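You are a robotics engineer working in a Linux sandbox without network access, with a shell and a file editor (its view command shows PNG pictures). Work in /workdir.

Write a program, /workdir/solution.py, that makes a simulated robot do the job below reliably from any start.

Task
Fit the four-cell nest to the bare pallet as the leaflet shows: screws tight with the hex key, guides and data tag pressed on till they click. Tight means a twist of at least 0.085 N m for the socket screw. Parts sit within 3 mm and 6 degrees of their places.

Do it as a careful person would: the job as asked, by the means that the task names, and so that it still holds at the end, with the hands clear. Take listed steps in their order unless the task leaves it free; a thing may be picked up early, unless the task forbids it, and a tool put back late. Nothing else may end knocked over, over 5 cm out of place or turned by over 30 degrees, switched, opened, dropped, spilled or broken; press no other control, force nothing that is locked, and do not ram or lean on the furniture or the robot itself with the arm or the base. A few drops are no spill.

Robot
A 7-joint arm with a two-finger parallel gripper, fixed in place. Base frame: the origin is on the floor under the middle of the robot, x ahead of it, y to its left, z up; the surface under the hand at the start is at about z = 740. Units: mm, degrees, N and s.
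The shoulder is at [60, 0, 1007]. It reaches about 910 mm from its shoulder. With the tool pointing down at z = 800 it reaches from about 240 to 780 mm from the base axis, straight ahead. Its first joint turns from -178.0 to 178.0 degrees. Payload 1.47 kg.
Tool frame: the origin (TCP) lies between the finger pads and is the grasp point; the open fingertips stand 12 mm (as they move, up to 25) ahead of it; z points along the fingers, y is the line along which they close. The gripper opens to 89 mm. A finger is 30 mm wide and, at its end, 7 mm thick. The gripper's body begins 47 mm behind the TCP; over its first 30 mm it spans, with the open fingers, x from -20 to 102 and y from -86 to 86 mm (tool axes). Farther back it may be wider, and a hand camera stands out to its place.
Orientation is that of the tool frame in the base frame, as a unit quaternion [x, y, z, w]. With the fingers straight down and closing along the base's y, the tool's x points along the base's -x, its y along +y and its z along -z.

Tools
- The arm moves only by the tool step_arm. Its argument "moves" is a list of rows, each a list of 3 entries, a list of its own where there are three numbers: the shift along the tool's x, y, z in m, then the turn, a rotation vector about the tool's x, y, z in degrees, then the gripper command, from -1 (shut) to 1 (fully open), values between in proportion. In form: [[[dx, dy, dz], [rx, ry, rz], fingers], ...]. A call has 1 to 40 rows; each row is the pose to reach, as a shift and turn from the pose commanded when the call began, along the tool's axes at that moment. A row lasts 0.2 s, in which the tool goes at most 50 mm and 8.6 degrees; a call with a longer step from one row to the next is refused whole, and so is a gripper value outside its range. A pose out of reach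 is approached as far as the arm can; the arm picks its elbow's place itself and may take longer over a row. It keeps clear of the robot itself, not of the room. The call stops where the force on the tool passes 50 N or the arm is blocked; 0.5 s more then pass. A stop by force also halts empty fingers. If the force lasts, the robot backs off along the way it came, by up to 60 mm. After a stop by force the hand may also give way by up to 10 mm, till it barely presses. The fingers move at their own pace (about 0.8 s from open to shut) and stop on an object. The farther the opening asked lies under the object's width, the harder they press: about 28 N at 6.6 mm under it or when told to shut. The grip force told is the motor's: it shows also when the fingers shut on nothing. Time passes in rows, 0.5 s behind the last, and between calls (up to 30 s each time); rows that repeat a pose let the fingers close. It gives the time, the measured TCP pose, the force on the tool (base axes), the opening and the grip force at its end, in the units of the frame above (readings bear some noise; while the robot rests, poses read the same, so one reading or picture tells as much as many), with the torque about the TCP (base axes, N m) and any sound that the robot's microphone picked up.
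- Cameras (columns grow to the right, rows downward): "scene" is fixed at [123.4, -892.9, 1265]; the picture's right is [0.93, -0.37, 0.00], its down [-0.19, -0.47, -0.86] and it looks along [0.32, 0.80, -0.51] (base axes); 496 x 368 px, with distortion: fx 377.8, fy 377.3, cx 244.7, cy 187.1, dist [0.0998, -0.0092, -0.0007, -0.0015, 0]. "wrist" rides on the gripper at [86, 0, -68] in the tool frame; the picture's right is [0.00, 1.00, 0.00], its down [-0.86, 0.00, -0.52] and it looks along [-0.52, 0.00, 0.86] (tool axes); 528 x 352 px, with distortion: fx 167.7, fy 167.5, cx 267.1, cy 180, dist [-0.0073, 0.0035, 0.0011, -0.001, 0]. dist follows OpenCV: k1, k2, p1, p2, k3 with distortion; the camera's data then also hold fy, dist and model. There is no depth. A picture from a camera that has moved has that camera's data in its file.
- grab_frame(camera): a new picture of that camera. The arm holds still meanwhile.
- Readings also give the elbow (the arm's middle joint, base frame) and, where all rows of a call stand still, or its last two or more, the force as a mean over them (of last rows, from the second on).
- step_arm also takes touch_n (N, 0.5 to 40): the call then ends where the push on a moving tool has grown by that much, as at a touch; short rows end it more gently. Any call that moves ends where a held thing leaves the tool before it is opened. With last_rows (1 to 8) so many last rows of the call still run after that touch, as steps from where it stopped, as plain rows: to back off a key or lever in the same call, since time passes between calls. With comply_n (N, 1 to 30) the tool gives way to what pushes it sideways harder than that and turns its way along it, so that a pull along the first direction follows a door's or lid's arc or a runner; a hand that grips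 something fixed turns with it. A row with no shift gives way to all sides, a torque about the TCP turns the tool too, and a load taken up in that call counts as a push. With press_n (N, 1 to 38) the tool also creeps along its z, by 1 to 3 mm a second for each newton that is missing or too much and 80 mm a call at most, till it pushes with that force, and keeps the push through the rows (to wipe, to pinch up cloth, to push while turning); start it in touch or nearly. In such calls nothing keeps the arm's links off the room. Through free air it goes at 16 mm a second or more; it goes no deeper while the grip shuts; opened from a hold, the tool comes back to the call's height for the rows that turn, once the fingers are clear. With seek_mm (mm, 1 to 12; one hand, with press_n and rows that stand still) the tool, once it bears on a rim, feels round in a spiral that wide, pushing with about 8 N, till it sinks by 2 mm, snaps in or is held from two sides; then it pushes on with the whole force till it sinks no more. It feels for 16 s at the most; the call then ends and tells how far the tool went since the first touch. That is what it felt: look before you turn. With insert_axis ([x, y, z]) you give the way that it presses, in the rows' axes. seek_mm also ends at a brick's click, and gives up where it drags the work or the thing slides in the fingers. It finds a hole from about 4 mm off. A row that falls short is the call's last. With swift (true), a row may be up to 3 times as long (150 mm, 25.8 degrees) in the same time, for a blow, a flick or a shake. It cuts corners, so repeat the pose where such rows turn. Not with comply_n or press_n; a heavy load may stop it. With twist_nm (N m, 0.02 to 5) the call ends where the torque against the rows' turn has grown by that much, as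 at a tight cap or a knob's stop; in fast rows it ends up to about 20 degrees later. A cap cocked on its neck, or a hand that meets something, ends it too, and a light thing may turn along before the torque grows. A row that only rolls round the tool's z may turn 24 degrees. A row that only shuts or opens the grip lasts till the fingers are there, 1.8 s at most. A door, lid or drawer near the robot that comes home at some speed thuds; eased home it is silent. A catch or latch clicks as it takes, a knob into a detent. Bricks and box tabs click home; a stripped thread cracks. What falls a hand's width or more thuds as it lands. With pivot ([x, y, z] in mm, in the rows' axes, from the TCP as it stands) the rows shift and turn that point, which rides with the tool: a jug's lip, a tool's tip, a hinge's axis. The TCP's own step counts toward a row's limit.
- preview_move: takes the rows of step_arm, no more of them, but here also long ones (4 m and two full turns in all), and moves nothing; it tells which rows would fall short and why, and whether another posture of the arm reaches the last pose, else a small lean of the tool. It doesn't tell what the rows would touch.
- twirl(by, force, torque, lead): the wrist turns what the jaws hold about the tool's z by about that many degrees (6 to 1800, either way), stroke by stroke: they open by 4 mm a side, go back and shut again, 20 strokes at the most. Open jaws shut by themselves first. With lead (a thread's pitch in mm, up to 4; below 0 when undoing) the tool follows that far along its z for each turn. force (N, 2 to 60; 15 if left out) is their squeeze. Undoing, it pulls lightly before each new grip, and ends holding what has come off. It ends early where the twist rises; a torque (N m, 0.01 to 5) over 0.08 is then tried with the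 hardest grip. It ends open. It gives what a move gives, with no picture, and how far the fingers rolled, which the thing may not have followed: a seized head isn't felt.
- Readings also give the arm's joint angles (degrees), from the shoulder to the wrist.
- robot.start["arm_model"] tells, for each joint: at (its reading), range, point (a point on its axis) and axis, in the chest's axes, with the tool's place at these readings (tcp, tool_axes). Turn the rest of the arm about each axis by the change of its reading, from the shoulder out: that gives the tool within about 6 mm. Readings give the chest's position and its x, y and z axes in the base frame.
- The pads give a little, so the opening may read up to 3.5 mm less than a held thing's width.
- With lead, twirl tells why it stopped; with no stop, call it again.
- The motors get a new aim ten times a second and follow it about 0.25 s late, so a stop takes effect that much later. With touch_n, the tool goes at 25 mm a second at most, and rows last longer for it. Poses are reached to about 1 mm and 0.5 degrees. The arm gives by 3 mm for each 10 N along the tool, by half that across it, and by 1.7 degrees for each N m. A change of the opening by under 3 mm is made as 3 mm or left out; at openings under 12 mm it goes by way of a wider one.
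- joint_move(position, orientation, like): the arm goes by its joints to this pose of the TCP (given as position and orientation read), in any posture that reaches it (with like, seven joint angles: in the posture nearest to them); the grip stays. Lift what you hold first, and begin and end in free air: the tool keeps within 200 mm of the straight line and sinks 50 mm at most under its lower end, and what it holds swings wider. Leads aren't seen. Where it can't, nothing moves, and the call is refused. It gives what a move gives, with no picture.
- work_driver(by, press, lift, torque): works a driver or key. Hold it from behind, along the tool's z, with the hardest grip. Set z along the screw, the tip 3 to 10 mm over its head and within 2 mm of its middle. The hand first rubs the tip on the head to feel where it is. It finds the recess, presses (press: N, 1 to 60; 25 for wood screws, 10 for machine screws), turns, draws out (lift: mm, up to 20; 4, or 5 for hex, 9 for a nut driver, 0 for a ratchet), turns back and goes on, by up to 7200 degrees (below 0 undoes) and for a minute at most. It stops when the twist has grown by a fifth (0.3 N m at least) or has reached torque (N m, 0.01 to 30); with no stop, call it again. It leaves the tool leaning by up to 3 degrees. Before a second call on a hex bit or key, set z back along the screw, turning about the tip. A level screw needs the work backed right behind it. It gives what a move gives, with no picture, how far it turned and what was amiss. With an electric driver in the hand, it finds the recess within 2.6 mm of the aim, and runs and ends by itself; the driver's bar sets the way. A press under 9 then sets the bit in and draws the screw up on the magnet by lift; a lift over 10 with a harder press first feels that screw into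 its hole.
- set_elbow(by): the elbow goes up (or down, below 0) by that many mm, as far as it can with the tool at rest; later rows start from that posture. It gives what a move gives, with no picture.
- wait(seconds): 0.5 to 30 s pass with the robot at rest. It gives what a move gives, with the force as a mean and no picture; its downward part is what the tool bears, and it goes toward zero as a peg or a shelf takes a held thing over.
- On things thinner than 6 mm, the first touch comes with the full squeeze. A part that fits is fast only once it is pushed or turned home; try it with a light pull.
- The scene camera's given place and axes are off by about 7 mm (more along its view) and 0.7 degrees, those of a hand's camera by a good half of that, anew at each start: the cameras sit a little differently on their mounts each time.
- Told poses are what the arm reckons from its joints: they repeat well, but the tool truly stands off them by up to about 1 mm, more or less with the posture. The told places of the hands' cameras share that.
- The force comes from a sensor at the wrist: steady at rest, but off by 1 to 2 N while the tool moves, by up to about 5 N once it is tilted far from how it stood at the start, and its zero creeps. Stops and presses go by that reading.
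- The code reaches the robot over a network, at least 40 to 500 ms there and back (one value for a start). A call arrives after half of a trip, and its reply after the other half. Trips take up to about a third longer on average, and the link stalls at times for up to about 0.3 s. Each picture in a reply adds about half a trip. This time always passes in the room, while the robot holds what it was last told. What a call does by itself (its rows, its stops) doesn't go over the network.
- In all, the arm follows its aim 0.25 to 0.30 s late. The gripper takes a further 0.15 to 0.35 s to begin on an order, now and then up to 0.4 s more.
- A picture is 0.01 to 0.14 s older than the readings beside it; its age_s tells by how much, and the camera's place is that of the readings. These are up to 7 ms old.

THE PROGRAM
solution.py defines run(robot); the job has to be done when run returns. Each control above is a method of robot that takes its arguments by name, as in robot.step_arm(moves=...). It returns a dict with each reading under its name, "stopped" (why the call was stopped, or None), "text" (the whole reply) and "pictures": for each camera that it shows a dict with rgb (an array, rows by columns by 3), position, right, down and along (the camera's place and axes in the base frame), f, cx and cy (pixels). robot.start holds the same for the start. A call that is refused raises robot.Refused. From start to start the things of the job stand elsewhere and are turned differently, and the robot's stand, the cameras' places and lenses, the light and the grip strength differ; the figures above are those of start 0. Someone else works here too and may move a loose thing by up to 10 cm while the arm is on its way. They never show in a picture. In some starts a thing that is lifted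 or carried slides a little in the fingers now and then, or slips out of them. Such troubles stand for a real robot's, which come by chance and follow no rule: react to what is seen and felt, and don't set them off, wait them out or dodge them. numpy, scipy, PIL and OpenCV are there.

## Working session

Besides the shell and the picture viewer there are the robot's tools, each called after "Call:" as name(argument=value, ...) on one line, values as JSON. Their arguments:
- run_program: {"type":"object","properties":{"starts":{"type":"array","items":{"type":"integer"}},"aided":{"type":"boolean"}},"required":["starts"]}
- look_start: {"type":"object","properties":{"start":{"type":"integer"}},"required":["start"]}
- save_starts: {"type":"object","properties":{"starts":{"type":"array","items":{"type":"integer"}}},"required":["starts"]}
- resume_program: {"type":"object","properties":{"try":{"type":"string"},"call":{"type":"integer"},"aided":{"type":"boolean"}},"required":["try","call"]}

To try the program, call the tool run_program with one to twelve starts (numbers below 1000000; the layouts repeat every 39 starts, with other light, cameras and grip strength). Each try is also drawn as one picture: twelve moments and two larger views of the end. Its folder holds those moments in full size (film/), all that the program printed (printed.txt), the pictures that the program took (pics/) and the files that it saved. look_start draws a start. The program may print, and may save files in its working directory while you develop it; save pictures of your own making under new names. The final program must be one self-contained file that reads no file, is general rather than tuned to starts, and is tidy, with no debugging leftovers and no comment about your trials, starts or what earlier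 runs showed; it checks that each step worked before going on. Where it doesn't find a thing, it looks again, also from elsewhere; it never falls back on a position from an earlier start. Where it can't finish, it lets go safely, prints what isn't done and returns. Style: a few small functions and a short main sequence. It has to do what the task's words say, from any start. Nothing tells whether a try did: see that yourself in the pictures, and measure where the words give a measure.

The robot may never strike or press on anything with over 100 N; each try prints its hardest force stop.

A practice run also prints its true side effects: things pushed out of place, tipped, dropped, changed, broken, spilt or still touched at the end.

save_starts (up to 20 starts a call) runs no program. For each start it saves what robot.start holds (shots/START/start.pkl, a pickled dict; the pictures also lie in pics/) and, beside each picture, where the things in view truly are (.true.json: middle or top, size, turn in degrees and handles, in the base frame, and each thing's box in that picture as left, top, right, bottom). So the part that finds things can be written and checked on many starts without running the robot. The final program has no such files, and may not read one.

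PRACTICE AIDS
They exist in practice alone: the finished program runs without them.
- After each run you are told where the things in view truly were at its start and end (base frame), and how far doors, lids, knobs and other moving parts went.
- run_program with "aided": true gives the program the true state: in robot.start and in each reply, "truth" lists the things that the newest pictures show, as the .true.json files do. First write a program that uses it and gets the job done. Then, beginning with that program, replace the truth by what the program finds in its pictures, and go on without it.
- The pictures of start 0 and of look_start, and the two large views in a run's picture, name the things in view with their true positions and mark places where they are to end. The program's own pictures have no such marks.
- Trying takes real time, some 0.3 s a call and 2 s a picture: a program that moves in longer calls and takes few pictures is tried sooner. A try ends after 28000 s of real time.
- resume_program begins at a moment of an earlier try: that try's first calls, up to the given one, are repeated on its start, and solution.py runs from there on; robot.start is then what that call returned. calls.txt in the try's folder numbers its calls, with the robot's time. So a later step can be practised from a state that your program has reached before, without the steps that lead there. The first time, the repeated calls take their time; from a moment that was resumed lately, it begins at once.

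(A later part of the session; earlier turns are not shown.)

```bash
cd /workdir && cat src/a_geometry.py src/b_models.py src/c_kinematics.py
```

```text
"""Fit the four-cell nest to the bare pallet.

The hand camera is calibrated on the pallet's holes and finds the loose parts. Each part is
grasped so that one turn of the hand brings it to its place; where that is not possible it is
first laid down in a better pose. Lengths are in mm, angles in degrees, poses are 4 x 4 matrices
in the robot's base frame.
"""
import itertools
from dataclasses import dataclass, field

import cv2
import numpy as np
from scipy.optimize import least_squares
from scipy.spatial.transform import Rotation

X, Y, Z = np.eye(3)


class Trouble(Exception):
    """A step did not work; it may be tried again."""


# ---------------------------------------------------------------- geometry

def pose(place=(0, 0, 0), axes=None):
    T = np.eye(4)
    T[:3, 3] = place
    if axes is not None:
        T[:3, :3] = axes
    return T


def turn(rotvec):
    return pose(axes=Rotation.from_rotvec(rotvec, degrees=True).as_matrix())


def nudged(T, step):
    """T shifted by step[:3] and turned about its own origin by step[3:], in base axes."""
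    return pose(T[:3, 3] + step[:3], turn(step[3:6])[:3, :3] @ T[:3, :3])


def raised(T, height):
    return pose((0, 0, height)) @ T


def apply(T, points):
    return np.asarray(points, float) @ T[:3, :3].T + T[:3, 3]


def inverse(T):
    return np.linalg.inv(T)


def unit(v):
    return v / np.linalg.norm(v, axis=-1, keepdims=True)


def distance(a, b):
    return np.linalg.norm(np.subtract(a, b), axis=-1)


def heading(v):
    return np.degrees(np.arctan2(v[..., 1], v[..., 0]))


def angle_between(a, b):
    return np.degrees(np.arccos(np.clip(np.sum(a * b, axis=-1), -1, 1)))


def wrapped(angle):
    return (angle + 180) % 360 - 180


def rotation_between(A, B):
    """The rotation vector, in A's axes, that turns pose A's axes into pose B's."""
    return Rotation.from_matrix(A[:3, :3].T @ B[:3, :3]).as_rotvec(degrees=True)


def tool_axes(side, tilt=0.0):
    """Fingers down, the camera towards the heading `side`, leaning towards the camera by `tilt`."""
    return turn(Z * side) @ pose(axes=np.diag([1.0, -1.0, -1.0])) @ turn(-Y * tilt)


@dataclass
class Boxes:
    """Oriented boxes: poses (..., n, 4, 4) and half sizes (n, 3)."""
    poses: np.ndarray
    halves: np.ndarray

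    @staticmethod
    def of(*extents):
        """From (x0, x1, y0, y1, z0, z1) extents."""
        limits = np.array(extents, float).reshape(-1, 3, 2)
        poses = np.array([pose(middle) for middle in limits.mean(2)]).reshape(-1, 4, 4)
        return Boxes(poses, np.abs(limits[..., 1] - limits[..., 0]) / 2)

    def __add__(self, other):
        return Boxes(np.concatenate([self.poses, other.poses]), np.concatenate([self.halves, other.halves]))

    def at(self, T):
        return Boxes(T[..., None, :, :] @ self.poses, self.halves)

    def grown(self, by):
        return Boxes(self.poses, self.halves + by)

    def gap(self, fixed, enough=30.0):
        """Clearance to the fixed boxes, by separating axes, for each leading index of the poses."""
        lead, count = self.poses.shape[:-3], len(self.halves)
        if len(self.poses) > 150 and lead:
            return np.concatenate([Boxes(self.poses[i:i + 150], self.halves).gap(fixed, enough)
                                   for i in range(0, len(self.poses), 150)])
        poses = self.poses.reshape(-1, 4, 4)
        halves = np.tile(self.halves, (len(poses) // count, 1))
        offsets = np.einsum('abj,bjk->abk', poses[:, None, :3, 3] - fixed.poses[:, :3, 3], fixed.poses[:, :3, :3])
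        outside = np.linalg.norm(np.maximum(np.abs(offsets) - fixed.halves, 0), axis=2)
        a, b = np.nonzero(outside - np.linalg.norm(halves, axis=1)[:, None] < enough)
        R = fixed.poses[b, :3, :3].transpose(0, 2, 1) @ poses[a, :3, :3]
        t, ha, hb, Q = offsets[a, b], halves[a], fixed.halves[b], np.abs(R)
        gaps = np.maximum((np.abs(t) - hb - np.einsum('nij,nj->ni', Q, ha)).max(1),
                          (np.abs(np.einsum('ni,nij->nj', t, R)) - ha - np.einsum('ni,nij->nj', hb, Q)).max(1))
        for i, j in itertools.product(range(3), repeat=2):
            k, l, m, n = (i + 1) % 3, (i + 2) % 3, (j + 1) % 3, (j + 2) % 3
            apart = (np.abs(t[:, l] * R[:, k, j] - t[:, k] * R[:, l, j]) - hb[:, k] * Q[:, l, j]
                     - hb[:, l] * Q[:, k, j] - ha[:, m] * Q[:, i, n] - ha[:, n] * Q[:, i, m])
            norm = np.sqrt(np.maximum(1 - R[:, i, j] ** 2, 1e-9))
            gaps = np.where(norm > 0.05, np.maximum(gaps, apart / norm), gaps)
        least = np.full(len(poses) // count, enough)
        np.minimum.at(least, a // count, gaps)
        return least.reshape(lead)

    def top(self, points):
        """The height of the highest box under each point; the boxes are taken as level."""
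        heights = np.full(points.shape[:-1], -np.inf)
        for T, half in zip(self.poses, self.halves):
            inside = (np.abs((points - T[:3, 3])[..., :2] @ T[:2, :2]) <= half[:2]).all(-1)
            heights[inside] = np.maximum(heights[inside], T[2, 3] + half[2])
        return heights

    def ray_hits(self, eye, ends):
        """For each ray from eye to an end: the fraction of its length at which it meets a box."""
        start = np.einsum('bj,bjk->bk', eye - self.poses[:, :3, 3], self.poses[:, :3, :3])
        way = np.einsum('nj,bjk->nbk', ends - eye, self.poses[:, :3, :3])
        way = np.where(np.abs(way) < 1e-9, 1e-9, way)
        one, other = (-self.halves - start) / way, (self.halves - start) / way
        enter, leave = np.minimum(one, other).max(2), np.maximum(one, other).min(2)
        return np.where((enter < leave) & (enter > 0), enter, np.inf).min(1, initial=np.inf)


# ---------------------------------------------------------------- the hand

FULL_OPENING = 88.9
PAD_HALF_WIDTH = 15.2


def fingertip(opening):
    """How far the fingertips stand ahead of the TCP; they swing on 55 mm links."""
    return np.sqrt(55.0 ** 2 - (opening / 2 - 9) ** 2) - 29.9


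def finger_boxes(narrow, wide=None):
    """The room that the fingers take while they move between two openings."""
    wide = narrow if wide is None else wide
    tip = max(fingertip(narrow), fingertip(wide))
    back = min(fingertip(narrow), fingertip(wide))
    extents = []
    for s in (-1, 1):
        extents += [(-PAD_HALF_WIDTH, PAD_HALF_WIDTH, s * narrow / 2, s * (wide / 2 + 7), back - 40, tip),
                    (-11, 11, s * narrow / 2, s * (wide / 2 + 13), back - 40, tip - 8),
                    (-15, 15, s * narrow / 2, s * (wide / 2 + 22), back - 55, tip - 38),
                    (-8, 8, s * 20, s * (wide / 2 + 43), -100, tip - 50)]
    return Boxes.of(*extents)


PALM = Boxes.of((-23, 23, -52, 52, -75, -46), (-31, 31, -52, 52, -115, -75))
HAND_BODY = (PALM + Boxes.of((-39, 39, -52, 52, -150, -115), (-50, 50, -50, 50, -290, -150),
                             (-57, -30, -22, 22, -118, -79))
             + Boxes.of((-13, 13, -20, 20, -13, 13), (-70, 0, -8, 8, -7, 7)).at(pose((89, 0, -80)) @ turn(-Y * 31)))


def hand_boxes(narrow, wide=None):
    return finger_boxes(narrow, wide) + HAND_BODY


# ---------------------------------------------------------------- the station

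# Pallet frame: origin in the middle of its top, x towards the coding holes, the 4 CELLS hole at -y.
BENCH_TOP = 740.0
PALLET_HEIGHT = 30.0
RAIL_HEIGHT = 22.0
SCREW_HOLES = [(108, -45), (-108, -45), (108, 45), (-108, 45)]
POST_HOLES = [(71, 45), (-71, 45), (71, -45), (-71, -45)]
RAIL_PLACES = [(0, 45), (0, -45)]
GUIDE_PLACES = [(0, 85.5), (0, -85.5)]
FOUR_CELL_HOLE = (180, -40)
TAG_STUD = (-180, 0)
PALLET_DOTS = np.array([(x, y, 0, 3) for x, y in SCREW_HOLES] + [(180, y, 0, 4) for y in (-40, 0, 40)], float)
PALLET_BODY = Boxes.of((-219, 219, -120, 120, -30, 0), (-223, 223, -124, 124, -30, -14))
PALLET_PINS = Boxes.of(*[(x - r, x + r, y - r, y + r, 0, top) for x, y, r, top in
                         [(x, y, 4, 12) for x in (-30, 30) for _, y in RAIL_PLACES]
                         + [(x, y, 3, 10) for x in (-18, 18) for _, y in GUIDE_PLACES] + [(*TAG_STUD, 4, 8)]])

# Rack frame: origin on the bench under the key's stand, axes like the pallet's.
RACK_DOTS = np.array([(x, y, 18, r) for x in (-100, -55) for y, r in ((25, 4.2), (-20, 4.2), (-65, 3.1), (-110, 3.1))]
                     + [(0, -100, 18, 4.2)], float)
RACK_BODY = Boxes.of((-130, 40, -140, 60, 0, 4), (-118, -37, -128, 43, 0, 18),
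                     (-15, 15, -115, -85, 0, 18), (-15, 15, -15, 15, 0, 34))


# Leaflet frame: origin in the middle of the board's lower edge, y backwards.
LEAFLET_BOXES = (Boxes.of((-213, 213, -3, 8, 0, 300)).at(turn(-X * 26.8))
                 + Boxes.of((-213, 213, 0, 196, 0, 6), (-213, 213, 70, 196, 0, 130)))


# ---------------------------------------------------------------- the parts

def block(*profile):
    """The corners of a body with the given (half length, half width, z) sections."""
    return np.array([(s * x, t * y, z) for x, y, z in profile for s in (-1, 1) for t in (-1, 1)], float)


def turned(*profile):
    """Points on a round body with the given (radius, z) corners."""
    angles = np.radians(np.arange(0, 360, 15))
    return np.array([(r * np.cos(a), r * np.sin(a), z) for r, z in profile for a in angles])


@dataclass(eq=False)
class Kind:
    """A kind of part. Its frame has the origin in the middle, and z up when it is fitted."""
    name: str
    solids: list            # convex pieces
    shown: int              # so many of the pieces have the kind's colour
    hues: tuple             # None for black
    mix: tuple              # weights of red, green and blue that make it stand out
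    rests: list             # turns that lay it down stably
    seat: float             # the middle's height over the face that it is fitted on
    is_round: bool = True

    def __post_init__(self):
        self.points = np.vstack(self.solids)
        self.boxes = Boxes.of(*[np.c_[s.min(0), s.max(0)].ravel() for s in self.solids])
        self.size = np.ptp(self.points, axis=0).max()
        self.rests = [raised(T, -apply(T, self.points)[:, 2].min()) for T in map(turn, self.rests)]


UPRIGHT, LYING, ON_END, INVERTED = 0 * X, 90 * X, 90 * Y, 180 * X
RAIL = Kind('rail', [block((122, 14, -11), (122, 14, 11))], 1, None, (1, 0, 0), [UPRIGHT, LYING], 11, False)
GUIDE = Kind('side guide', [block((32, 9, -20), (32, 9, 16), (28.3, 5.3, 20))], 1, (97, 112), (-1, 0, 1), [UPRIGHT, LYING, ON_END], 20, False)
TAG = Kind('data tag', [turned((15.5, -8), (16, -7), (16, 6.5), (14.5, 8))], 1, (11, 22), (1, 0, -1), [UPRIGHT, LYING], 8)
PEG = Kind('coding peg', [turned((10, -7), (10, 15), (7.3, 19)), turned((4, -19), (4, -7))], 1, (23, 33), (0, 1, -1),
           [UPRIGHT, LYING, INVERTED], 7)
POST = Kind('stop post', [turned((7.3, -5.5), (8, -4.5), (8, 11.3), (5.7, 16)), turned((4, -16), (4, -6))], 1, (34, 52), (0, 1, -1),
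            [UPRIGHT, LYING, INVERTED], 6)
SCREW = Kind('screw', [turned((5, 11), (5, 17)), turned((2.4, -17), (3, -16), (3, 11))], 2, None, (-0.3, -0.4, -0.3),
             [85.5 * X, INVERTED], -11)
KEY = Kind('hex key', [block((32, 5, 34), (36, 9, 39), (36, 9, 47), (32, 5, 52)), turned((2.8, -52), (2.8, 34))], 1, (166, 184), (1, -1, 0),
           [UPRIGHT, 86 * X], 52, False)
RAIL_DOTS = np.array([(s * x, 0, 11, r) for s in (-1, 1) for x, r in ((108, 3.3), (71, 4), (30, 4))], float)


@dataclass(eq=False)
class Part:
    kind: Kind
    pose: np.ndarray
    match: float = 1.0      # how well the pictures agree with it, from 0 to 1

    @property
    def place(self):
        return self.pose[:3, 3]

    def boxes(self):
        return self.kind.boxes.at(self.pose)


# ---------------------------------------------------------------- kinematics

class Kinematics:
    """The arm's model, for many postures at once."""

    def __init__(self, start):
        model = start['arm_model']
        chest = pose(start['chest position'], np.array(start['chest axes']).T)
        self.zero = np.array(model['at'])
        self.limits = np.array(model['range']) + [4, -4]
        self.points = apply(chest, model['point'])
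        self.axes = unit(np.array(model['axis']) @ chest[:3, :3].T)
        self.tool = chest @ pose(model['tcp'], Rotation.from_matrix(np.array(model['tool_axes']).T).as_matrix())
        self.shoulder = self.points[1]

    def forward(self, q):
        """Tool poses, and a point on and the direction of each joint's axis."""
        T = np.tile(np.eye(4), (len(q), 1, 1))
        points, axes = [], []
        for i, (point, axis) in enumerate(zip(self.points, self.axes)):
            points.append(T[:, :3, :3] @ point + T[:, :3, 3])
            axes.append(T[:, :3, :3] @ axis)
            K = np.cross(np.eye(3), axis)
            angle = np.radians(q[:, i] - self.zero[i])[:, None, None]
            step = np.tile(np.eye(4), (len(q), 1, 1))
            step[:, :3, :3] += np.sin(angle) * K + (1 - np.cos(angle)) * (K @ K)
            step[:, :3, 3] = point - step[:, :3, :3] @ point
            T = T @ step
        return T @ self.tool, np.stack(points, 1), np.stack(axes, 1)

    def solve(self, goals, seeds=None):
        """Elbow-up postures for the goals, and their strain; it is infinite where out of reach."""
        goals = np.reshape(goals, (-1, 4, 4))
        if seeds is None:
            bearing = heading(goals[:, :3, 3] - 200 * goals[:, :3, 2] - self.shoulder)
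            seeds = np.tile([0.0, 10, 0, 110, 0, 60, 0], (len(goals), 1))
            seeds[:, 0], seeds[:, 6] = bearing, wrapped(bearing - heading(goals[:, :3, 1]) - 90)
        q = np.array(np.broadcast_to(seeds, (len(goals), 7)))
        for step in range(24):
            tool, points, axes = self.forward(q)
            spin = Rotation.from_matrix(goals[:, :3, :3] @ tool[:, :3, :3].transpose(0, 2, 1)).as_rotvec()
            error = np.hstack([goals[:, :3, 3] - tool[:, :3, 3], 250 * spin])
            J = np.concatenate([np.cross(axes, tool[:, None, :3, 3] - points), 250 * axes], 2).transpose(0, 2, 1)
            wish = -np.radians(q) * [0, 0, 0.3, 0, 0.05, 0, 0] * (step < 16)
            missing = error - np.einsum('nij,nj->ni', J, wish)
            damped = J @ J.transpose(0, 2, 1) + 100 * np.eye(6)
            change = wish + np.einsum('nij,ni->nj', J, np.linalg.solve(damped, missing[..., None])[..., 0])
            q += np.degrees(change / np.maximum(1, np.abs(change).max(1, keepdims=True) / 0.4))
            q[:, :6] = np.clip(q[:, :6], *self.limits[:6].T)
        q[:, 6] = wrapped(q[:, 6])
        room = np.minimum(q - self.limits[:, 0], self.limits[:, 1] - q).min(1)
        stretch = distance(points[:, 5], self.shoulder)
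        strain = np.maximum(0, 1 - room / 20) + np.maximum(0, (stretch - 590) / 40) + np.maximum(0, 1 - np.abs(q[:, 5]) / 15)
        return q, np.where((np.linalg.norm(error, axis=1) < 1) & (room >= 0) & (stretch < 641), strain, np.inf)

    def wrist_boxes(self, q):
        """Cubes round the wrist and the forearm."""
        points = self.forward(q)[1]
        poses = np.tile(np.eye(4), (len(q), 2, 1, 1))
        poses[:, 0, :3, 3] = points[:, 5]
        poses[:, 1, :3, 3] = 0.65 * points[:, 5] + 0.35 * points[:, 3]
        return Boxes(poses, np.full((2, 3), 55.0))
```

```bash
cd /workdir && cat src/d_camera.py src/e_finding.py
```

```text
# ---------------------------------------------------------------- pictures

class View:
    """One picture of the hand camera, with the place that it was taken from."""

    def __init__(self, picture, opening, read_tool):
        self.rgb = picture['rgb'].astype(np.float32)
        self.smooth = cv2.GaussianBlur(self.rgb, (0, 0), 0.55)
        axes = np.array([picture['right'], picture['down'], picture['along']]).T
        self.told = self.camera = pose(picture['position'], Rotation.from_matrix(axes).as_matrix())
        self.focal = np.array([picture['f'], picture.get('fy', picture['f'])])
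        self.centre = np.array([picture['cx'], picture['cy']])
        self.distortion = np.array(picture.get('dist', np.zeros(5)), float)
        self.opening, self.read_tool = opening, read_tool
        self.tool = self.hand = None
        self.images = {}

    def locate(self, mount, correction):
        """Take the told mount of the camera and the correction to it into account."""
        self.camera = self.told @ correction
        self.tool = self.told @ inverse(mount)
        self.hand = (finger_boxes(self.opening) + PALM).grown(1.5).at(self.tool)
        return self

    @property
    def eye(self):
        return self.camera[:3, 3]

    def project(self, points, camera=None):
        camera = self.camera if camera is None else camera
        local = (points - camera[:3, 3]) @ camera[:3, :3]
        x, y = np.moveaxis(np.clip(local[..., :2] / np.maximum(local[..., 2:], 1e-3), -3, 3), -1, 0)
        k1, k2, p1, p2, k3 = self.distortion
        r = x * x + y * y
        gain = 1 + r * (k1 + r * (k2 + r * k3))
        bent = [x * gain + 2 * p1 * x * y + p2 * (r + 2 * x * x), y * gain + p1 * (r + 2 * y * y) + 2 * p2 * x * y]
        return np.stack(bent, -1) * self.focal + self.centre

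    def rays(self, pixels):
        K = np.array([[self.focal[0], 0, self.centre[0]], [0, self.focal[1], self.centre[1]], [0, 0, 1]])
        flat = cv2.undistortPoints(np.reshape(pixels, (-1, 1, 2)).astype(float), K, self.distortion)[:, 0]
        return unit(np.c_[flat, np.ones(len(flat))]) @ self.camera[:3, :3].T

    def on_level(self, pixels, height):
        rays = self.rays(pixels)
        return self.eye + rays * ((height - self.eye[2]) / np.minimum(rays[:, 2], -1e-3))[:, None]

    def shows(self, points, obstacles=None):
        """Which points are inside the picture, and hidden by neither the hand nor the obstacles."""
        pixels = self.project(points)
        inside = (pixels > 2).all(1) & (pixels < np.array(self.rgb.shape[1::-1]) - 3).all(1)
        blockers = self.hand if obstacles is None else self.hand + obstacles
        return inside & (blockers.ray_hits(self.eye, points) > 0.995)

    def image(self, mix):
        """A weighted sum of the colour channels."""
        if mix not in self.images:
            self.images[mix] = self.smooth @ np.float32(mix)
        return self.images[mix]

    def mask(self, hues):
        """Where the picture has a strong colour of these hues or, without hues, is black on a lighter ground."""
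        if hues not in self.images:
            if hues is None:
                grey = self.image(GREY)
                found = grey < 0.55 * cv2.morphologyEx(grey, cv2.MORPH_CLOSE, np.ones((21, 21)))
            else:
                hue, strength, light = cv2.split(cv2.cvtColor(self.smooth / 255, cv2.COLOR_RGB2HSV))
                found = ((hue / 2 - hues[0]) % 180 < hues[1] - hues[0] + 1) & (strength > 0.4) & (light > 0.15)
            self.images[hues] = np.pad(np.float32(found[1:-1, 1:-1]), 1)
        return self.images[hues]


GREY = (1 / 3, 1 / 3, 1 / 3)


def sample(image, pixels, method=cv2.INTER_LINEAR):
    """The image's values at a two-dimensional array of pixel positions."""
    return cv2.remap(image, pixels.astype(np.float32), None, method, borderMode=cv2.BORDER_REPLICATE)


def measure_dot(view, frame, dot, search):
    """The pixel at the middle of a dark hole that is expected at dot = (x, y, z, radius), or None."""
    radius, cell = dot[3], 0.4
    ticks = np.arange(-(search + radius + 4), search + radius + 4, cell)
    grid = np.stack([*np.meshgrid(ticks, ticks), np.zeros((len(ticks),) * 2)], -1)
    patch = sample(view.image(GREY), view.project(apply(frame, grid + dot[:3])), cv2.INTER_CUBIC)
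    smooth = cv2.GaussianBlur(patch, (0, 0), radius / 2 / cell)
    middle = grid.reshape(-1, 3)[np.where(distance(grid, 0) < search, smooth, np.inf).argmin()]
    for _ in range(3):
        r = distance(grid, middle)
        ring = (r > radius + 2.5) & (r < radius + 4)
        terms = grid + Z
        darkness = 1 - patch / np.maximum(terms @ np.linalg.lstsq(terms[ring], patch[ring], rcond=None)[0], 1)
        depth = np.percentile(darkness[r < radius], 80)
        if depth < 0.25 or darkness[ring].std() > 0.12 * depth:
            return None
        weight = np.clip((darkness / depth - 0.15) / 0.6, 0, 1) * (r < radius + 2.5)
        middle = np.tensordot(weight, grid, 2) / weight.sum()
    if abs(np.sqrt(weight.sum() / np.pi) * cell - radius) > 1.0:
        return None
    return view.project(apply(frame, dot[:3] + middle))


def measure_dots(view, frame, dots, search=3.0, obstacles=None):
    """The holes of a pattern that the view shows: their places in the frame, and their pixels."""
    shown = view.shows(apply(frame, dots[:, :3] + Z), obstacles)
    pairs = [(dot[:3], measure_dot(view, frame, dot, search)) for dot in dots[shown]]
    pairs = [pair for pair in pairs if pair[1] is not None]
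    return np.reshape([p[0] for p in pairs], (-1, 3)), np.reshape([p[1] for p in pairs], (-1, 2))


def dark_spots(view, height):
    """Places on a level where the picture has a small dark spot on a lighter ground."""
    grey = view.image(GREY)
    ground = cv2.morphologyEx(grey, cv2.MORPH_CLOSE, cv2.getStructuringElement(cv2.MORPH_ELLIPSE, (13, 13)))
    _, _, stats, middles = cv2.connectedComponentsWithStats(((grey < 0.7 * ground) & (ground > 70)).astype(np.uint8))
    middles = middles[1:][stats[1:, 2:4].max(1) < 16]
    if not len(middles):
        return np.zeros((0, 3))
    places = view.on_level(middles, height)
    return places[distance(places, view.eye) < 700]


def aligned(view, frame, dots, reach=25.0):
    """The frame, shifted so that as many of its holes as possible fall on the view's dark spots."""
    places = apply(frame, dots[:, :3])
    shifts = (dark_spots(view, places[0, 2])[:, None] - places).reshape(-1, 3)
    shifts = shifts[distance(shifts, 0) < reach]
    agree = distance(shifts[:, None], shifts) < 3.5
    if agree.sum(1).max(initial=0) < 3:
        return frame
    return pose(shifts[agree[agree.sum(1).argmax()]].mean(0)) @ frame


def find_pattern(spots, dots, height, spare, tolerance=4.0):
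    """The level frame, at that height, that lays the pattern on the spots with few holes to spare."""
    model, found = dots[:, 0] + 1j * dots[:, 1], spots[:, 0] + 1j * spots[:, 1]
    best, best_cost = None, np.inf
    pairs = sorted(itertools.combinations(range(len(model)), 2), key=lambda p: -abs(model[p[0]] - model[p[1]]))
    for i, j in pairs[:10]:
        spans = found[None] - found[:, None]
        a, b = np.nonzero(np.abs(np.abs(spans) / abs(model[j] - model[i]) - 1) < 0.04)
        laid = found[a, None] + (spans[a, b] / (model[j] - model[i]))[:, None] * (model - model[i])
        for guess in laid:
            misses = np.abs(guess[:, None] - found)
            near = misses.min(1) < tolerance
            cost = np.minimum(misses.min(1), tolerance).sum() + tolerance * (~near).sum()
            if (~near).sum() <= spare and cost < best_cost:
                best, best_cost = (model[near], found[misses.argmin(1)[near]]), cost
    if best is None:
        return None
    spin = np.angle(np.vdot(best[0] - best[0].mean(), best[1] - best[1].mean()))
    origin = best[1].mean() - np.exp(1j * spin) * best[0].mean()
    return pose((origin.real, origin.imag, height)) @ turn(Z * np.degrees(spin))


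# ---------------------------------------------------------------- finding parts in pictures

CELL = 2.0
EDGE_BIAS = 0.25    # pixels by which blur makes a part look smaller
FREE = np.array([0.05, 0.05, 0.05, 0.02, 0.02, 0.02])
RESTING = np.array([0.05, 0.05, 1e5, 1e5, 1e5, 0.02])


def outline(view, kind, T, obstacles):
    """The visible points of the part's outline, and the outline's normals there in the picture."""
    hulls, points, normals = [], [], []
    for solid in kind.solids[:kind.shown]:
        corners = apply(T, solid)
        pixels = np.float32(view.project(corners))
        order = cv2.convexHull(pixels, returnPoints=False)[:, 0]
        after = np.roll(order, -1)
        sides = pixels[after] - pixels[order]
        ends = np.cumsum(distance(sides, 0) + 1e-6)
        along = (np.arange(48) + 0.5) / 48 * ends[-1]
        i = np.searchsorted(ends, along)
        back = ((ends[i] - along) / (distance(sides[i], 0) + 1e-6))[:, None]
        points.append(back * corners[order[i]] + (1 - back) * corners[after[i]])
        normals.append(unit(sides[i] + 1e-9) @ [[0, -1], [1, 0]])
        hulls.append(pixels[order])
    points, normals = np.vstack(points), np.vstack(normals)
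    keep = view.shows(points + 1.5 * unit(view.eye - T[:3, 3]) + Z, obstacles)
    if len(hulls) > 1:
        beside = view.project(points) + normals
        keep &= [all(cv2.pointPolygonTest(hull, tuple(p), False) < 0 for hull in hulls) for p in beside]
    return points[keep], normals[keep]


def edges(view, kind, T, obstacles, reach):
    """Along the outline: how it moves with the pose, how far off the picture's edge is, and how clear that is."""
    points, normals = outline(view, kind, T, obstacles)
    if len(points) < 12:
        return np.zeros((0, 6)), np.zeros(0), np.zeros(0), np.zeros(0)
    pixels = view.project(points)
    slopes = np.stack([np.sum((view.project(points + axis) - pixels) * normals, 1) for axis in (X, Y, Z)], 1)
    scale = np.median(distance(slopes, 0))
    span = max(2.0, reach * scale)
    steps = np.arange(-np.ceil(span) - 2, np.ceil(span) + 2.1, 0.5)
    profile = sample(view.smooth, pixels[:, None] + steps[:, None] * normals[:, None], cv2.INTER_CUBIC).clip(0)
    likeness = np.log(profile + 8) @ kind.mix
    leaves = np.clip((likeness[:, :-6] - likeness[:, 6:] - 0.1) / 0.25, 0, 1)
    change, steps = distance(profile[:, 2:-4], profile[:, 4:-2]), steps[3:-3] + EDGE_BIAS
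    best = (leaves * change * np.exp(-0.5 * (steps / span) ** 2))[:, 1:-1].argmax(1) + 1
    before, peak, after = (change[np.arange(len(best)), best + k] for k in (-1, 0, 1))
    offsets = steps[best] + np.clip(0.25 * (before - after) / np.minimum(before - 2 * peak + after, -1e-9), -0.5, 0.5)
    clear = leaves[np.arange(len(best)), best]
    motion = np.hstack([slopes, np.radians(np.cross(points - T[:3, 3], slopes))])
    return motion, offsets, clear, np.exp(-(offsets / (0.5 + 0.7 * scale)) ** 2)


def fit_outline(kind, T, views, obstacles, stiffness, reaches=(6, 4, 3, 2, 1.5)):
    """The part whose outline lies best on the pictures' edges, starting from the pose T."""
    for reach in reaches:
        motion, offsets, clear, near = map(np.concatenate, zip(*[edges(v, kind, T, obstacles, reach) for v in views]))
        step = np.zeros(6)
        for _ in range(3):
            weighted = motion.T * (clear / (1 + ((offsets - motion @ step) / (0.4 * reach)) ** 2))
            step = np.linalg.solve(weighted @ motion + np.diag(stiffness), weighted @ offsets)
        T = nudged(T, step)
    return Part(kind, T, np.sum(clear * near) / (len(near) + 6))


def best_views(views, kind, T, obstacles, count=4):
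    """The views that show most of the part from nearest by."""
    worth = [len(outline(view, kind, T, obstacles)[0]) / distance(view.eye, T[:3, 3]) for view in views]
    return [views[i] for i in np.argsort(worth)[::-1][:count]]


def agreement(kind, views, points, obstacles):
    """For a map of points: the share of the views that see the kind's colour there."""
    votes = np.array([sample(view.mask(kind.hues), view.project(points)) for view in views])
    likely = votes.sum(0) > 0.5
    shown = np.array([view.shows(points[likely], obstacles) for view in views])
    share = np.zeros(likely.shape, np.float32)
    share[likely] = (votes[:, likely] * shown).sum(0) / (shown.sum(0) + 0.3)
    return share


def footprint(kind, T):
    """A filter that answers 1 to the part's shape from above, and less to larger shapes."""
    middle = int(kind.size * 0.7 / CELL) + 5
    inside = np.zeros((2 * middle + 1,) * 2, np.uint8)
    for solid in kind.solids[:kind.shown]:
        corners = apply(T, solid)[:, :2]
        corners = ((corners - unit(corners - corners.mean(0))) / CELL + middle) * 16
        cv2.fillConvexPoly(inside, cv2.convexHull(np.int32(corners)), 1, shift=4)
    ring = cv2.dilate(inside, np.ones((7, 7))) - cv2.dilate(inside, np.ones((3, 3)))
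    return np.float32(inside / inside.sum() - 0.6 * ring / ring.sum())


def settle(kind, guesses, views, supports, obstacles):
    """The best fit from resting poses; a leaning pose is taken only where it is clearly better."""
    views = best_views(views, kind, guesses[0], obstacles)
    fits = sorted((fit_outline(kind, T, views, obstacles, RESTING) for T in guesses), key=lambda part: -part.match)
    if fits[0].match > 0.3 and len(views) > 1:
        for part in fits[:2]:
            fits.append(fit_outline(kind, part.pose, views, obstacles, FREE, (4, 3, 2, 1.5, 1.5)))
            fits[-1].match -= 0.06
    for part in fits:
        points = apply(part.pose, kind.points)
        sunk = (points[:, 2] - supports.grown([-2.5, -2.5, 0]).top(points)).min() < -2.5
        if sunk or part.boxes().gap(obstacles) > 3.5:
            part.match = 0.0
    return max(fits, key=lambda part: part.match)


def find_coloured(kind, count, views, ground, supports, obstacles):
    """Up to count parts of a kind on the ground, a map of points in rows along y and columns along x."""
    frame = turn(Z * heading(ground[0, 1] - ground[0, 0]))
    share = agreement(kind, views, ground + Z * (4 if kind.hues is None else 13), obstacles)
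    laid = [[turn(Z * yaw) @ rest for yaw in range(0, 15 if kind.is_round and abs(rest[2, 2]) > 0.9 else 360, 15)]
            for rest in kind.rests]
    answers = [np.array([cv2.filter2D(share, -1, footprint(kind, T)) for T in poses]) for poses in laid]
    best = np.max([answer.max(0) for answer in answers], 0)
    parts = []
    for _ in range(count + 8):
        if best.max() < 0.3 or sum(part.match > 0.65 for part in parts) >= count:
            break
        away = distance(ground[..., :2], ground.reshape(-1, 3)[best.argmax(), :2])
        near = away < 0.4 * kind.size
        guesses = []
        for poses, answer in zip(laid, answers):
            i, j = np.unravel_index(answer[:, near].argmax(), (len(poses), near.sum()))
            guesses += [pose(ground[near][j]) @ frame @ poses[k] for k in {i, (i + len(poses) // 2) % len(poses)}]
        part = settle(kind, guesses, views, supports, obstacles)
        best[away < 0.3 * kind.size] = 0
        if part.match > 0.45 and all(part.boxes().gap(other.boxes()) > -4 for other in parts):
            parts.append(part)
            covered = cv2.convexHull(np.int32(apply(inverse(pose(ground[0, 0]) @ frame) @ part.pose, kind.points)[:, :2] / CELL))
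            covered = cv2.dilate(cv2.fillConvexPoly(np.zeros(best.shape), covered, 1), np.ones((5, 5))) > 0
            for answer in answers + [best]:
                answer[..., covered] = 0
    return sorted(parts, key=lambda part: -part.match)[:count]


def fit_rail(T, views, obstacles):
    """The rail whose holes lie best on those in the pictures, starting from the pose T."""
    for search in (8.0, 3.0):
        seen = [(view, *measure_dots(view, T, RAIL_DOTS, search, obstacles)) for view in views]

        def misfit(step):
            errors = [(view.project(apply(nudged(T, step), points)) - pixels).ravel() for view, points, pixels in seen]
            return np.concatenate(errors + [step * [0.01, 0.01, 0.1, 0.3, 0.3, 0.01]])

        fit = least_squares(misfit, np.zeros(6), loss='soft_l1', f_scale=0.4)
        T = nudged(T, fit.x)
    holes = {tuple(point) for _, points, _ in seen for point in points}
    return Part(RAIL, T, len(holes) / 6 * (np.median(np.abs(fit.fun)) < 0.7))


def find_rails(count, views, levels, obstacles):
    """Up to count rails that lie on one of the levels."""
    rails = []
    for level, view in itertools.product(levels, views):
        spots = dark_spots(view, level + RAIL_HEIGHT)
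        while len(rails) < count:
            for rail in rails:
                spots = spots[np.abs(apply(inverse(rail.pose), spots)[:, :2] / [130, 20]).max(1) > 1]
            T = find_pattern(spots, RAIL_DOTS, level + RAIL.seat, spare=1, tolerance=2.5)
            rail = None if T is None else fit_rail(T, best_views(views, RAIL, T, obstacles), obstacles)
            if rail is None or rail.match < 0.8 or any(rail.boxes().gap(other.boxes()) < -3 for other in rails):
                break
            rails.append(rail)
    return rails


def find_leaflet(views, ground):
    """The leaflet's pose, from where its lower edge ends the green mat."""
    green = np.zeros(ground.shape[:2], np.float32)
    for view in views:
        light = view.image(GREY)
        mat = np.pad(np.float32((view.image((-1, 1, 0)) > 0.13 * light) & (light > 40))[1:-1, 1:-1], 1)
        green = np.maximum(green, sample(mat, view.project(ground)))
    middle = 130
    x, y = np.meshgrid(*[np.arange(-middle, middle + 1) * CELL] * 2)
    best = (0, None)
    for yaw in np.arange(-25, 25.1, 0.5):
        along, back = np.moveaxis(np.stack([x, y], -1) @ turn(Z * yaw)[:2, :2], -1, 0)
        depth = np.minimum(210 - np.abs(along), back)
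        rim = np.float32(-np.sign(depth) * (np.abs(depth) < 10) * (back < 60))
        answer = cv2.filter2D(green, -1, 2 * rim / np.abs(rim).sum())
        if answer.max() > best[0]:
            place = ground.reshape(-1, 3)[answer.argmax()]
            best = (answer.max(), pose(place) @ turn(Z * (yaw + heading(ground[0, 1] - ground[0, 0]))))
    return best[1] if best[0] > 0.55 else None
```

```bash
cd /workdir && cat src/f_arm.py src/g_station.py
```

```text
# ---------------------------------------------------------------- moving the arm

class Dropped(Trouble):
    """The held thing has left the fingers."""


class Arm:
    """The robot, moved by poses in the base frame."""

    def __init__(self, robot):
        self.robot = robot
        self.model = Kinematics(robot.start)
        self.take(robot.start)
        self.aim = self.tool
        self.opening = FULL_OPENING
        self.load = None        # the held part, with its pose in the tool's frame
        self.held_width = 0.0
        self.mount = inverse(self.tool) @ View(robot.start['pictures']['wrist'], self.width, self.tool).told
        self.correction = np.eye(4)

    def take(self, reply):
        self.tool = pose(reply['position'], Rotation.from_quat(reply['orientation']).as_matrix())
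        self.joints = np.array(reply['joint angles'], float)
        self.width = reply['width']
        self.force = np.array(reply['wrist_force'], float)
        self.text = reply['text']
        return reply['stopped']

    def call(self, control, **arguments):
        """Run one of the robot's controls; returns why it stopped, or None."""
        try:
            stopped = self.take(getattr(self.robot, control)(**arguments))
        except self.robot.Refused as refusal:
            raise Trouble(f'{control} was refused: {refusal}') from None
        if stopped:
            self.aim = self.tool
        if self.load is not None and self.width < self.held_width - 3:
            self.load = None
            raise Dropped('it slipped out of the fingers')
        return stopped

    def row(self, goal):
        return [(apply(inverse(self.aim), goal[:3, 3]) / 1000).tolist(), rotation_between(self.aim, goal).tolist(),
                float(np.clip(2 * self.opening / FULL_OPENING - 1, -1, 1))]

    def rows(self, goals, stride):
        rows, last = [], self.aim
        for goal in goals:
            spin = rotation_between(last, goal)
            count = int(max(distance(goal[:3, 3], last[:3, 3]) / stride, np.linalg.norm(spin) / 8)) + 1
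            for part in np.arange(1, count + 1) / count:
                place = last[:3, 3] + part * (goal[:3, 3] - last[:3, 3])
                rows.append(self.row(pose(place, (last @ turn(spin * part))[:3, :3])))
            last = goal
        return rows

    def can_move(self, *goals):
        return 'would fall short' not in self.robot.preview_move(moves=self.rows(goals, 40))['text']

    def move(self, *goals, stride=40.0, touch=None):
        """Go through the goals on straight lines. Returns False where it stopped at a touch."""
        rows = self.rows(goals, stride)
        self.aim = goals[-1]
        stopped = self.call('step_arm', moves=rows, **({'touch_n': touch} if touch else {}))
        if stopped and 'as much as was asked' not in stopped:
            raise Trouble(f'the arm stopped: {stopped}')
        return not stopped

    def rise(self, height, stride=40.0):
        self.move(raised(self.aim, height), stride=stride)

    def grip(self, opening):
        self.opening = opening
        self.call('step_arm', moves=[self.row(self.aim)])

    def press(self, force, seconds=1.0, seek=None):
        """Push straight down with a force, feeling round for a hole if seek is given."""
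        options = {'seek_mm': seek} if seek else {}
        self.call('step_arm', moves=[self.row(self.aim)] * round(seconds * 5), press_n=force,
                  insert_axis=(-Z @ self.aim[:3, :3]).tolist(), **options)
        self.aim = self.tool

    def look(self):
        picture = self.robot.grab_frame(camera='wrist')['pictures']['wrist']
        return View(picture, self.width, self.tool).locate(self.mount, self.correction)

    def body(self):
        hand = hand_boxes(self.width)
        return hand if self.load is None else hand + self.load.boxes()

    def clearance(self, q, obstacles):
        """How far hand, load and wrist keep from the obstacles in each posture."""
        return np.minimum(self.body().at(self.model.forward(q)[0]).gap(obstacles),
                          self.model.wrist_boxes(q).gap(obstacles))

    def route(self, joints, obstacles):
        """Postures that lead to the given one, over the obstacles."""
        ends = np.array([self.joints, joints])
        tools = self.model.forward(ends)[0]
        margin = min(18.0, self.clearance(ends, obstacles).min() - 3)
        outwards = (tools[:, :3, 3] - self.model.shoulder) * [1, 1, 0]
        excess = np.linalg.norm(outwards, axis=1) - 430
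        heights = (0, 40, 90, 160, 240)
        ways = []
        for lifts in sorted(itertools.product(heights, repeat=2), key=sum):
            if max(lifts) not in [way[0] for way in ways]:
                lift = max(lifts)
                above = tools.copy()
                above[:, :3, 3] += lift * Z - unit(outwards) * np.clip(excess, -lift / 2, lift / 2)[:, None]
                ways.append((lift, *self.model.solve(above, ends)))
            over = [(q[i], strain[i]) for i in (0, 1) for lift, q, strain in ways if lift == lifts[i] > 0]
            if all(np.isfinite(strain) for _, strain in over):
                stops = [ends[0]] + [q for q, _ in over] + [ends[1]]
                path = np.vstack([np.linspace(a, b, int(np.abs(b - a).max() / 3) + 4) for a, b in zip(stops, stops[1:])])
                if self.clearance(path, obstacles).min() >= margin:
                    return stops[1:]
        raise Trouble('there is no clear way')

    def swing(self, joints, goal=None):
        """Go by the joints, in halves where the tool would swing far out or sink."""
        tools = self.model.forward(np.linspace(self.joints, joints, 13))[0]
        places = tools[:, :3, 3]
        if (distance(places, np.linspace(places[0], places[-1], 13)).max() > 120
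                or places[:, 2].min() < places[[0, -1], 2].min() - 30):
            self.swing((self.joints + joints) / 2)
            return self.swing(joints, goal)
        self.aim = tools[-1] if goal is None else goal
        try:
            stopped = self.call('joint_move', position=self.aim[:3, 3].tolist(), like=joints.tolist(),
                                orientation=Rotation.from_matrix(self.aim[:3, :3]).as_quat().tolist())
        except Trouble:
            self.aim = self.tool
            raise
        if stopped:
            raise Trouble(f'the arm stopped: {stopped}')

    def travel(self, goal, obstacles, joints=None):
        if joints is None:
            (joints,), (strain,) = self.model.solve(goal)
            if not np.isfinite(strain):
                raise Trouble('the pose is out of reach')
        *over, _ = self.route(joints, obstacles)
        for stop in over:
            self.swing(stop)
        self.swing(joints, goal)


# ---------------------------------------------------------------- the station: where it is, and looking at it

# Where the camera stands (x, y, z) and what it looks at (x, y), in the pallet's frame.
CALIBRATION_VIEWS = [((150, -110, 170), (150, -30)), ((60, 0, 150), (130, 0)),
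                     ((150, 80, 150), (150, 10)), ((230, 0, 190), (140, 0))]
SURVEY_VIEWS = [((40, -200, 260), (30, -110)), ((250, -200, 230), (240, -120)), ((430, -160, 230), (410, -80)),
                ((400, 170, 230), (390, 90)), ((245, 120, 200), (245, 50)), ((0, 170, 240), (0, 90)),
                ((-380, 120, 270), (-380, 20)), ((-300, -200, 270), (-320, -110))]


class Station:
    """The fixed things on the bench."""

    def __init__(self, arm):
        self.arm = arm
        self.pallet = self.rack = self.leaflet = None
        x, y, _ = arm.model.shoulder
        self.robot_boxes = Boxes.of((x - 70, x + 70, y - 70, y + 70, 600, 1080))

    @property
    def bench_top(self):
        return self.pallet[2, 3] - PALLET_HEIGHT

    def supports(self):
        """Everything fixed that a part can lie on."""
        boxes = (PALLET_BODY + Boxes.of((-1000, 1500, -260, 800, -100, -PALLET_HEIGHT))).at(self.pallet)
        return boxes if self.rack is None else boxes + RACK_BODY.at(self.rack)

    def surroundings(self):
        """Everything else that is fixed, and the room that is not the robot's."""
        beyond = Boxes.of((-900, -680, -400, 800, -30, 800), (600, 1500, -260, 800, -30, 110), (-900, 900, 560, 800, -30, 800))
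        if self.leaflet is None:
            leaflet = Boxes.of((-330, 330, 0, 100, 0, 330)).at(self.pallet @ pose((0, 135, -30)) @ turn(-X * 25))
        else:
            leaflet = LEAFLET_BOXES.at(self.leaflet)
        return self.robot_boxes + (PALLET_PINS + beyond).at(self.pallet) + leaflet

    def ground(self, x0, x1, y0, y1):
        """A map of points on the bench and on what is fixed to it, between limits in the pallet's frame."""
        x, y = np.meshgrid(np.arange(x0, x1, CELL), np.arange(y0, y1, CELL))
        points = apply(self.pallet, np.stack([x, y, 0 * x], -1))
        points[..., 2] = np.maximum(self.supports().top(points), self.bench_top)
        return points

    def view_from(self, eyes, eye_costs, target, obstacles):
        """Bring the camera to the best of the eyes that the arm can get to, and take a picture of the target."""
        arm = self.arm
        turns = list(itertools.product(range(0, 360, 20), (0, -20, -38)))
        tools = np.tile([tool_axes(side, tilt) for side, tilt in turns], (len(eyes), 1, 1))
        cost = (eye_costs[:, None] + np.abs(turns)[:, 1] / 60).ravel()
        eyes = np.repeat(eyes, len(turns), 0)
        tools[:, :3, 3] = eyes - tools[:, :3, :3] @ arm.mount[:3, 3]
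        sight = np.einsum('ni,nij->nj', unit(target - eyes), (tools @ arm.mount)[:, :3, :3])
        off_centre = angle_between(sight, unit(Z - 0.3 * Y))
        usable = (off_centre < 30) & (sight[:, 1] < 0.08) & np.isfinite(cost)
        usable[usable] = arm.body().at(tools[usable]).gap(obstacles) > 18
        tools, cost = tools[usable], (cost + off_centre / 15)[usable]
        if len(tools):
            q, strain = arm.model.solve(tools)
            cost += np.where(arm.clearance(q, obstacles) > 15, strain, np.inf) + np.abs(q - arm.joints).max(1) / 200
        for i in [i for i in np.argsort(cost) if np.isfinite(cost[i])][:3]:
            try:
                arm.travel(tools[i], obstacles, q[i])
                return arm.look()
            except Dropped:
                raise
            except Trouble as trouble:
                print('another viewpoint is needed:', trouble)
        raise Trouble('there is no viewpoint')

    def view_near(self, eye, target, obstacles):
        pulls = np.array([0, 50, 110, 180, -50])
        inwards = unit((self.arm.model.shoulder - eye) * [1, 1, 0])
        return self.view_from(eye + pulls[:, None] * inwards, np.abs(pulls) / 40, target, obstacles)

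    def views_from(self, viewpoints, obstacles):
        """Pictures from those of the viewpoints, given in the pallet's frame, that the arm can get to."""
        views = []
        for eye, target in viewpoints:
            try:
                views.append(self.view_near(apply(self.pallet, eye), apply(self.pallet, (*target, -20)), obstacles))
            except Trouble as trouble:
                print('a viewpoint is left out:', trouble)
        return views

    def close_views(self, target, obstacles, blockers, count=2):
        """Pictures of the target from near by and from different sides."""
        ways = np.array([apply(turn(Z * side) @ turn(Y * slant), Z) for side in range(0, 360, 30) for slant in (15, 32, 48)])
        ranges = np.repeat([140, 175, 220, 280], len(ways))
        ways = np.tile(ways, (4, 1))
        eyes = target + ways * ranges[:, None]
        around = target + 8 * np.array([X, -X, Y, -Y]) + 4 * Z
        cost = ranges / 60 + np.array([4 * np.mean(blockers.ray_hits(eye, around) < 0.93) for eye in eyes])
        cost += np.abs(angle_between(ways, Z) - 32) / 30
        views = []
        for _ in range(count):
            views.append(self.view_from(eyes, cost, target, obstacles))
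            cost = cost + np.maximum(0, 55 - angle_between(ways, unit(views[-1].eye - target))) / 8
        return views

    def search_pallet(self):
        """Find the pallet's pattern of holes, looking round the bench as far as needed."""
        view, level = self.arm.look(), BENCH_TOP + PALLET_HEIGHT
        unknown = self.robot_boxes + Boxes.of((-2000, 2000, -2000, 2000, 0, BENCH_TOP + 200))
        for reach, bearing in itertools.product((520, 380), (0, 45, -45, 22, -22, 75, -75)):
            self.pallet = find_pattern(dark_spots(view, level), PALLET_DOTS, level, spare=1)
            if self.pallet is not None:
                return
            target = apply(turn(Z * bearing), (reach, 0, level))
            view = self.view_near(apply(turn(Z * bearing), (reach + 40, 0, level + 350)), target, unknown)
        raise Trouble('the pallet is not to be seen')

    def search_rack(self, views):
        for view in views:
            spots = dark_spots(view, self.bench_top + RACK_DOTS[0, 2])
            spots = spots[np.abs(apply(inverse(self.pallet), spots)[:, :2] / [225, 125]).max(1) > 1]
            self.rack = find_pattern(spots, RACK_DOTS, self.bench_top, spare=0, tolerance=2.5)
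            if self.rack is not None:
                return
        raise Trouble('the rack is not to be seen')

    def search_leaflet(self, views):
        ground = self.ground(-420, 420, 130, 420)
        ground[..., 2] = self.bench_top
        self.leaflet = find_leaflet(views, ground)
        if self.leaflet is None:
            raise Trouble('the leaflet is not to be seen')

    def feel_pallet(self):
        """Measure the height of the pallet's top with the fingertips."""
        arm = self.arm
        spot = self.pallet @ pose((140, -70, fingertip(0))) @ tool_axes(90)
        arm.opening = 0
        arm.travel(raised(spot, 90), self.supports() + self.surroundings())
        arm.grip(0)
        arm.move(raised(spot, 12))
        touched = not arm.move(raised(spot, -8), stride=1.5, touch=2.0)
        height = arm.tool[2, 3] - fingertip(0)
        arm.opening = FULL_OPENING
        arm.move(raised(spot, 90))
        if not touched or abs(height - self.pallet[2, 3]) > 6:
            raise Trouble('the top of the pallet is not where it was seen')
        self.pallet[2, 3] = height

    def calibrate(self, views):
        """Fit the camera's error and the poses of pallet and rack to the holes seen in the views."""
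        arm = self.arm
        mounts = np.array([inverse(view.read_tool) @ view.told for view in views])
        arm.mount = pose(np.median(mounts[:, :3, 3], 0), Rotation.from_matrix(mounts[:, :3, :3]).mean().as_matrix())
        for reach in (25.0, 0.0):
            patterns = [(self.pallet, PALLET_DOTS)] + ([] if self.rack is None else [(self.rack, RACK_DOTS)])
            seen = [(view, i, *measure_dots(view, aligned(view, frame, dots, reach), dots))
                    for view in views for i, (frame, dots) in enumerate(patterns)]

            def placed(x):
                frames = [nudged(frame, np.r_[x[6 + 3 * i:8 + 3 * i], 0, 0, 0, x[8 + 3 * i]])
                          for i, (frame, _) in enumerate(patterns)]
                return arm.correction @ nudged(np.eye(4), x[:6]), frames

            def misfit(x):
                correction, frames = placed(x)
                errors = [(view.project(apply(frames[i], points), view.told @ correction) - pixels).ravel()
                          for view, i, points, pixels in seen]
                return np.concatenate(errors + [0.01 * x])

            fit = least_squares(misfit, np.zeros(12), loss='soft_l1', f_scale=0.3, x_scale='jac')
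            arm.correction, frames = placed(fit.x)
            self.pallet, self.rack = frames[0], frames[1] if self.rack is not None else None
            for view in views:
                view.locate(arm.mount, arm.correction)
        if sum(len(points) for *_, points, _ in seen) < 14 or np.median(np.abs(fit.fun)) > 0.5:
            raise Trouble('the camera could not be calibrated')
```

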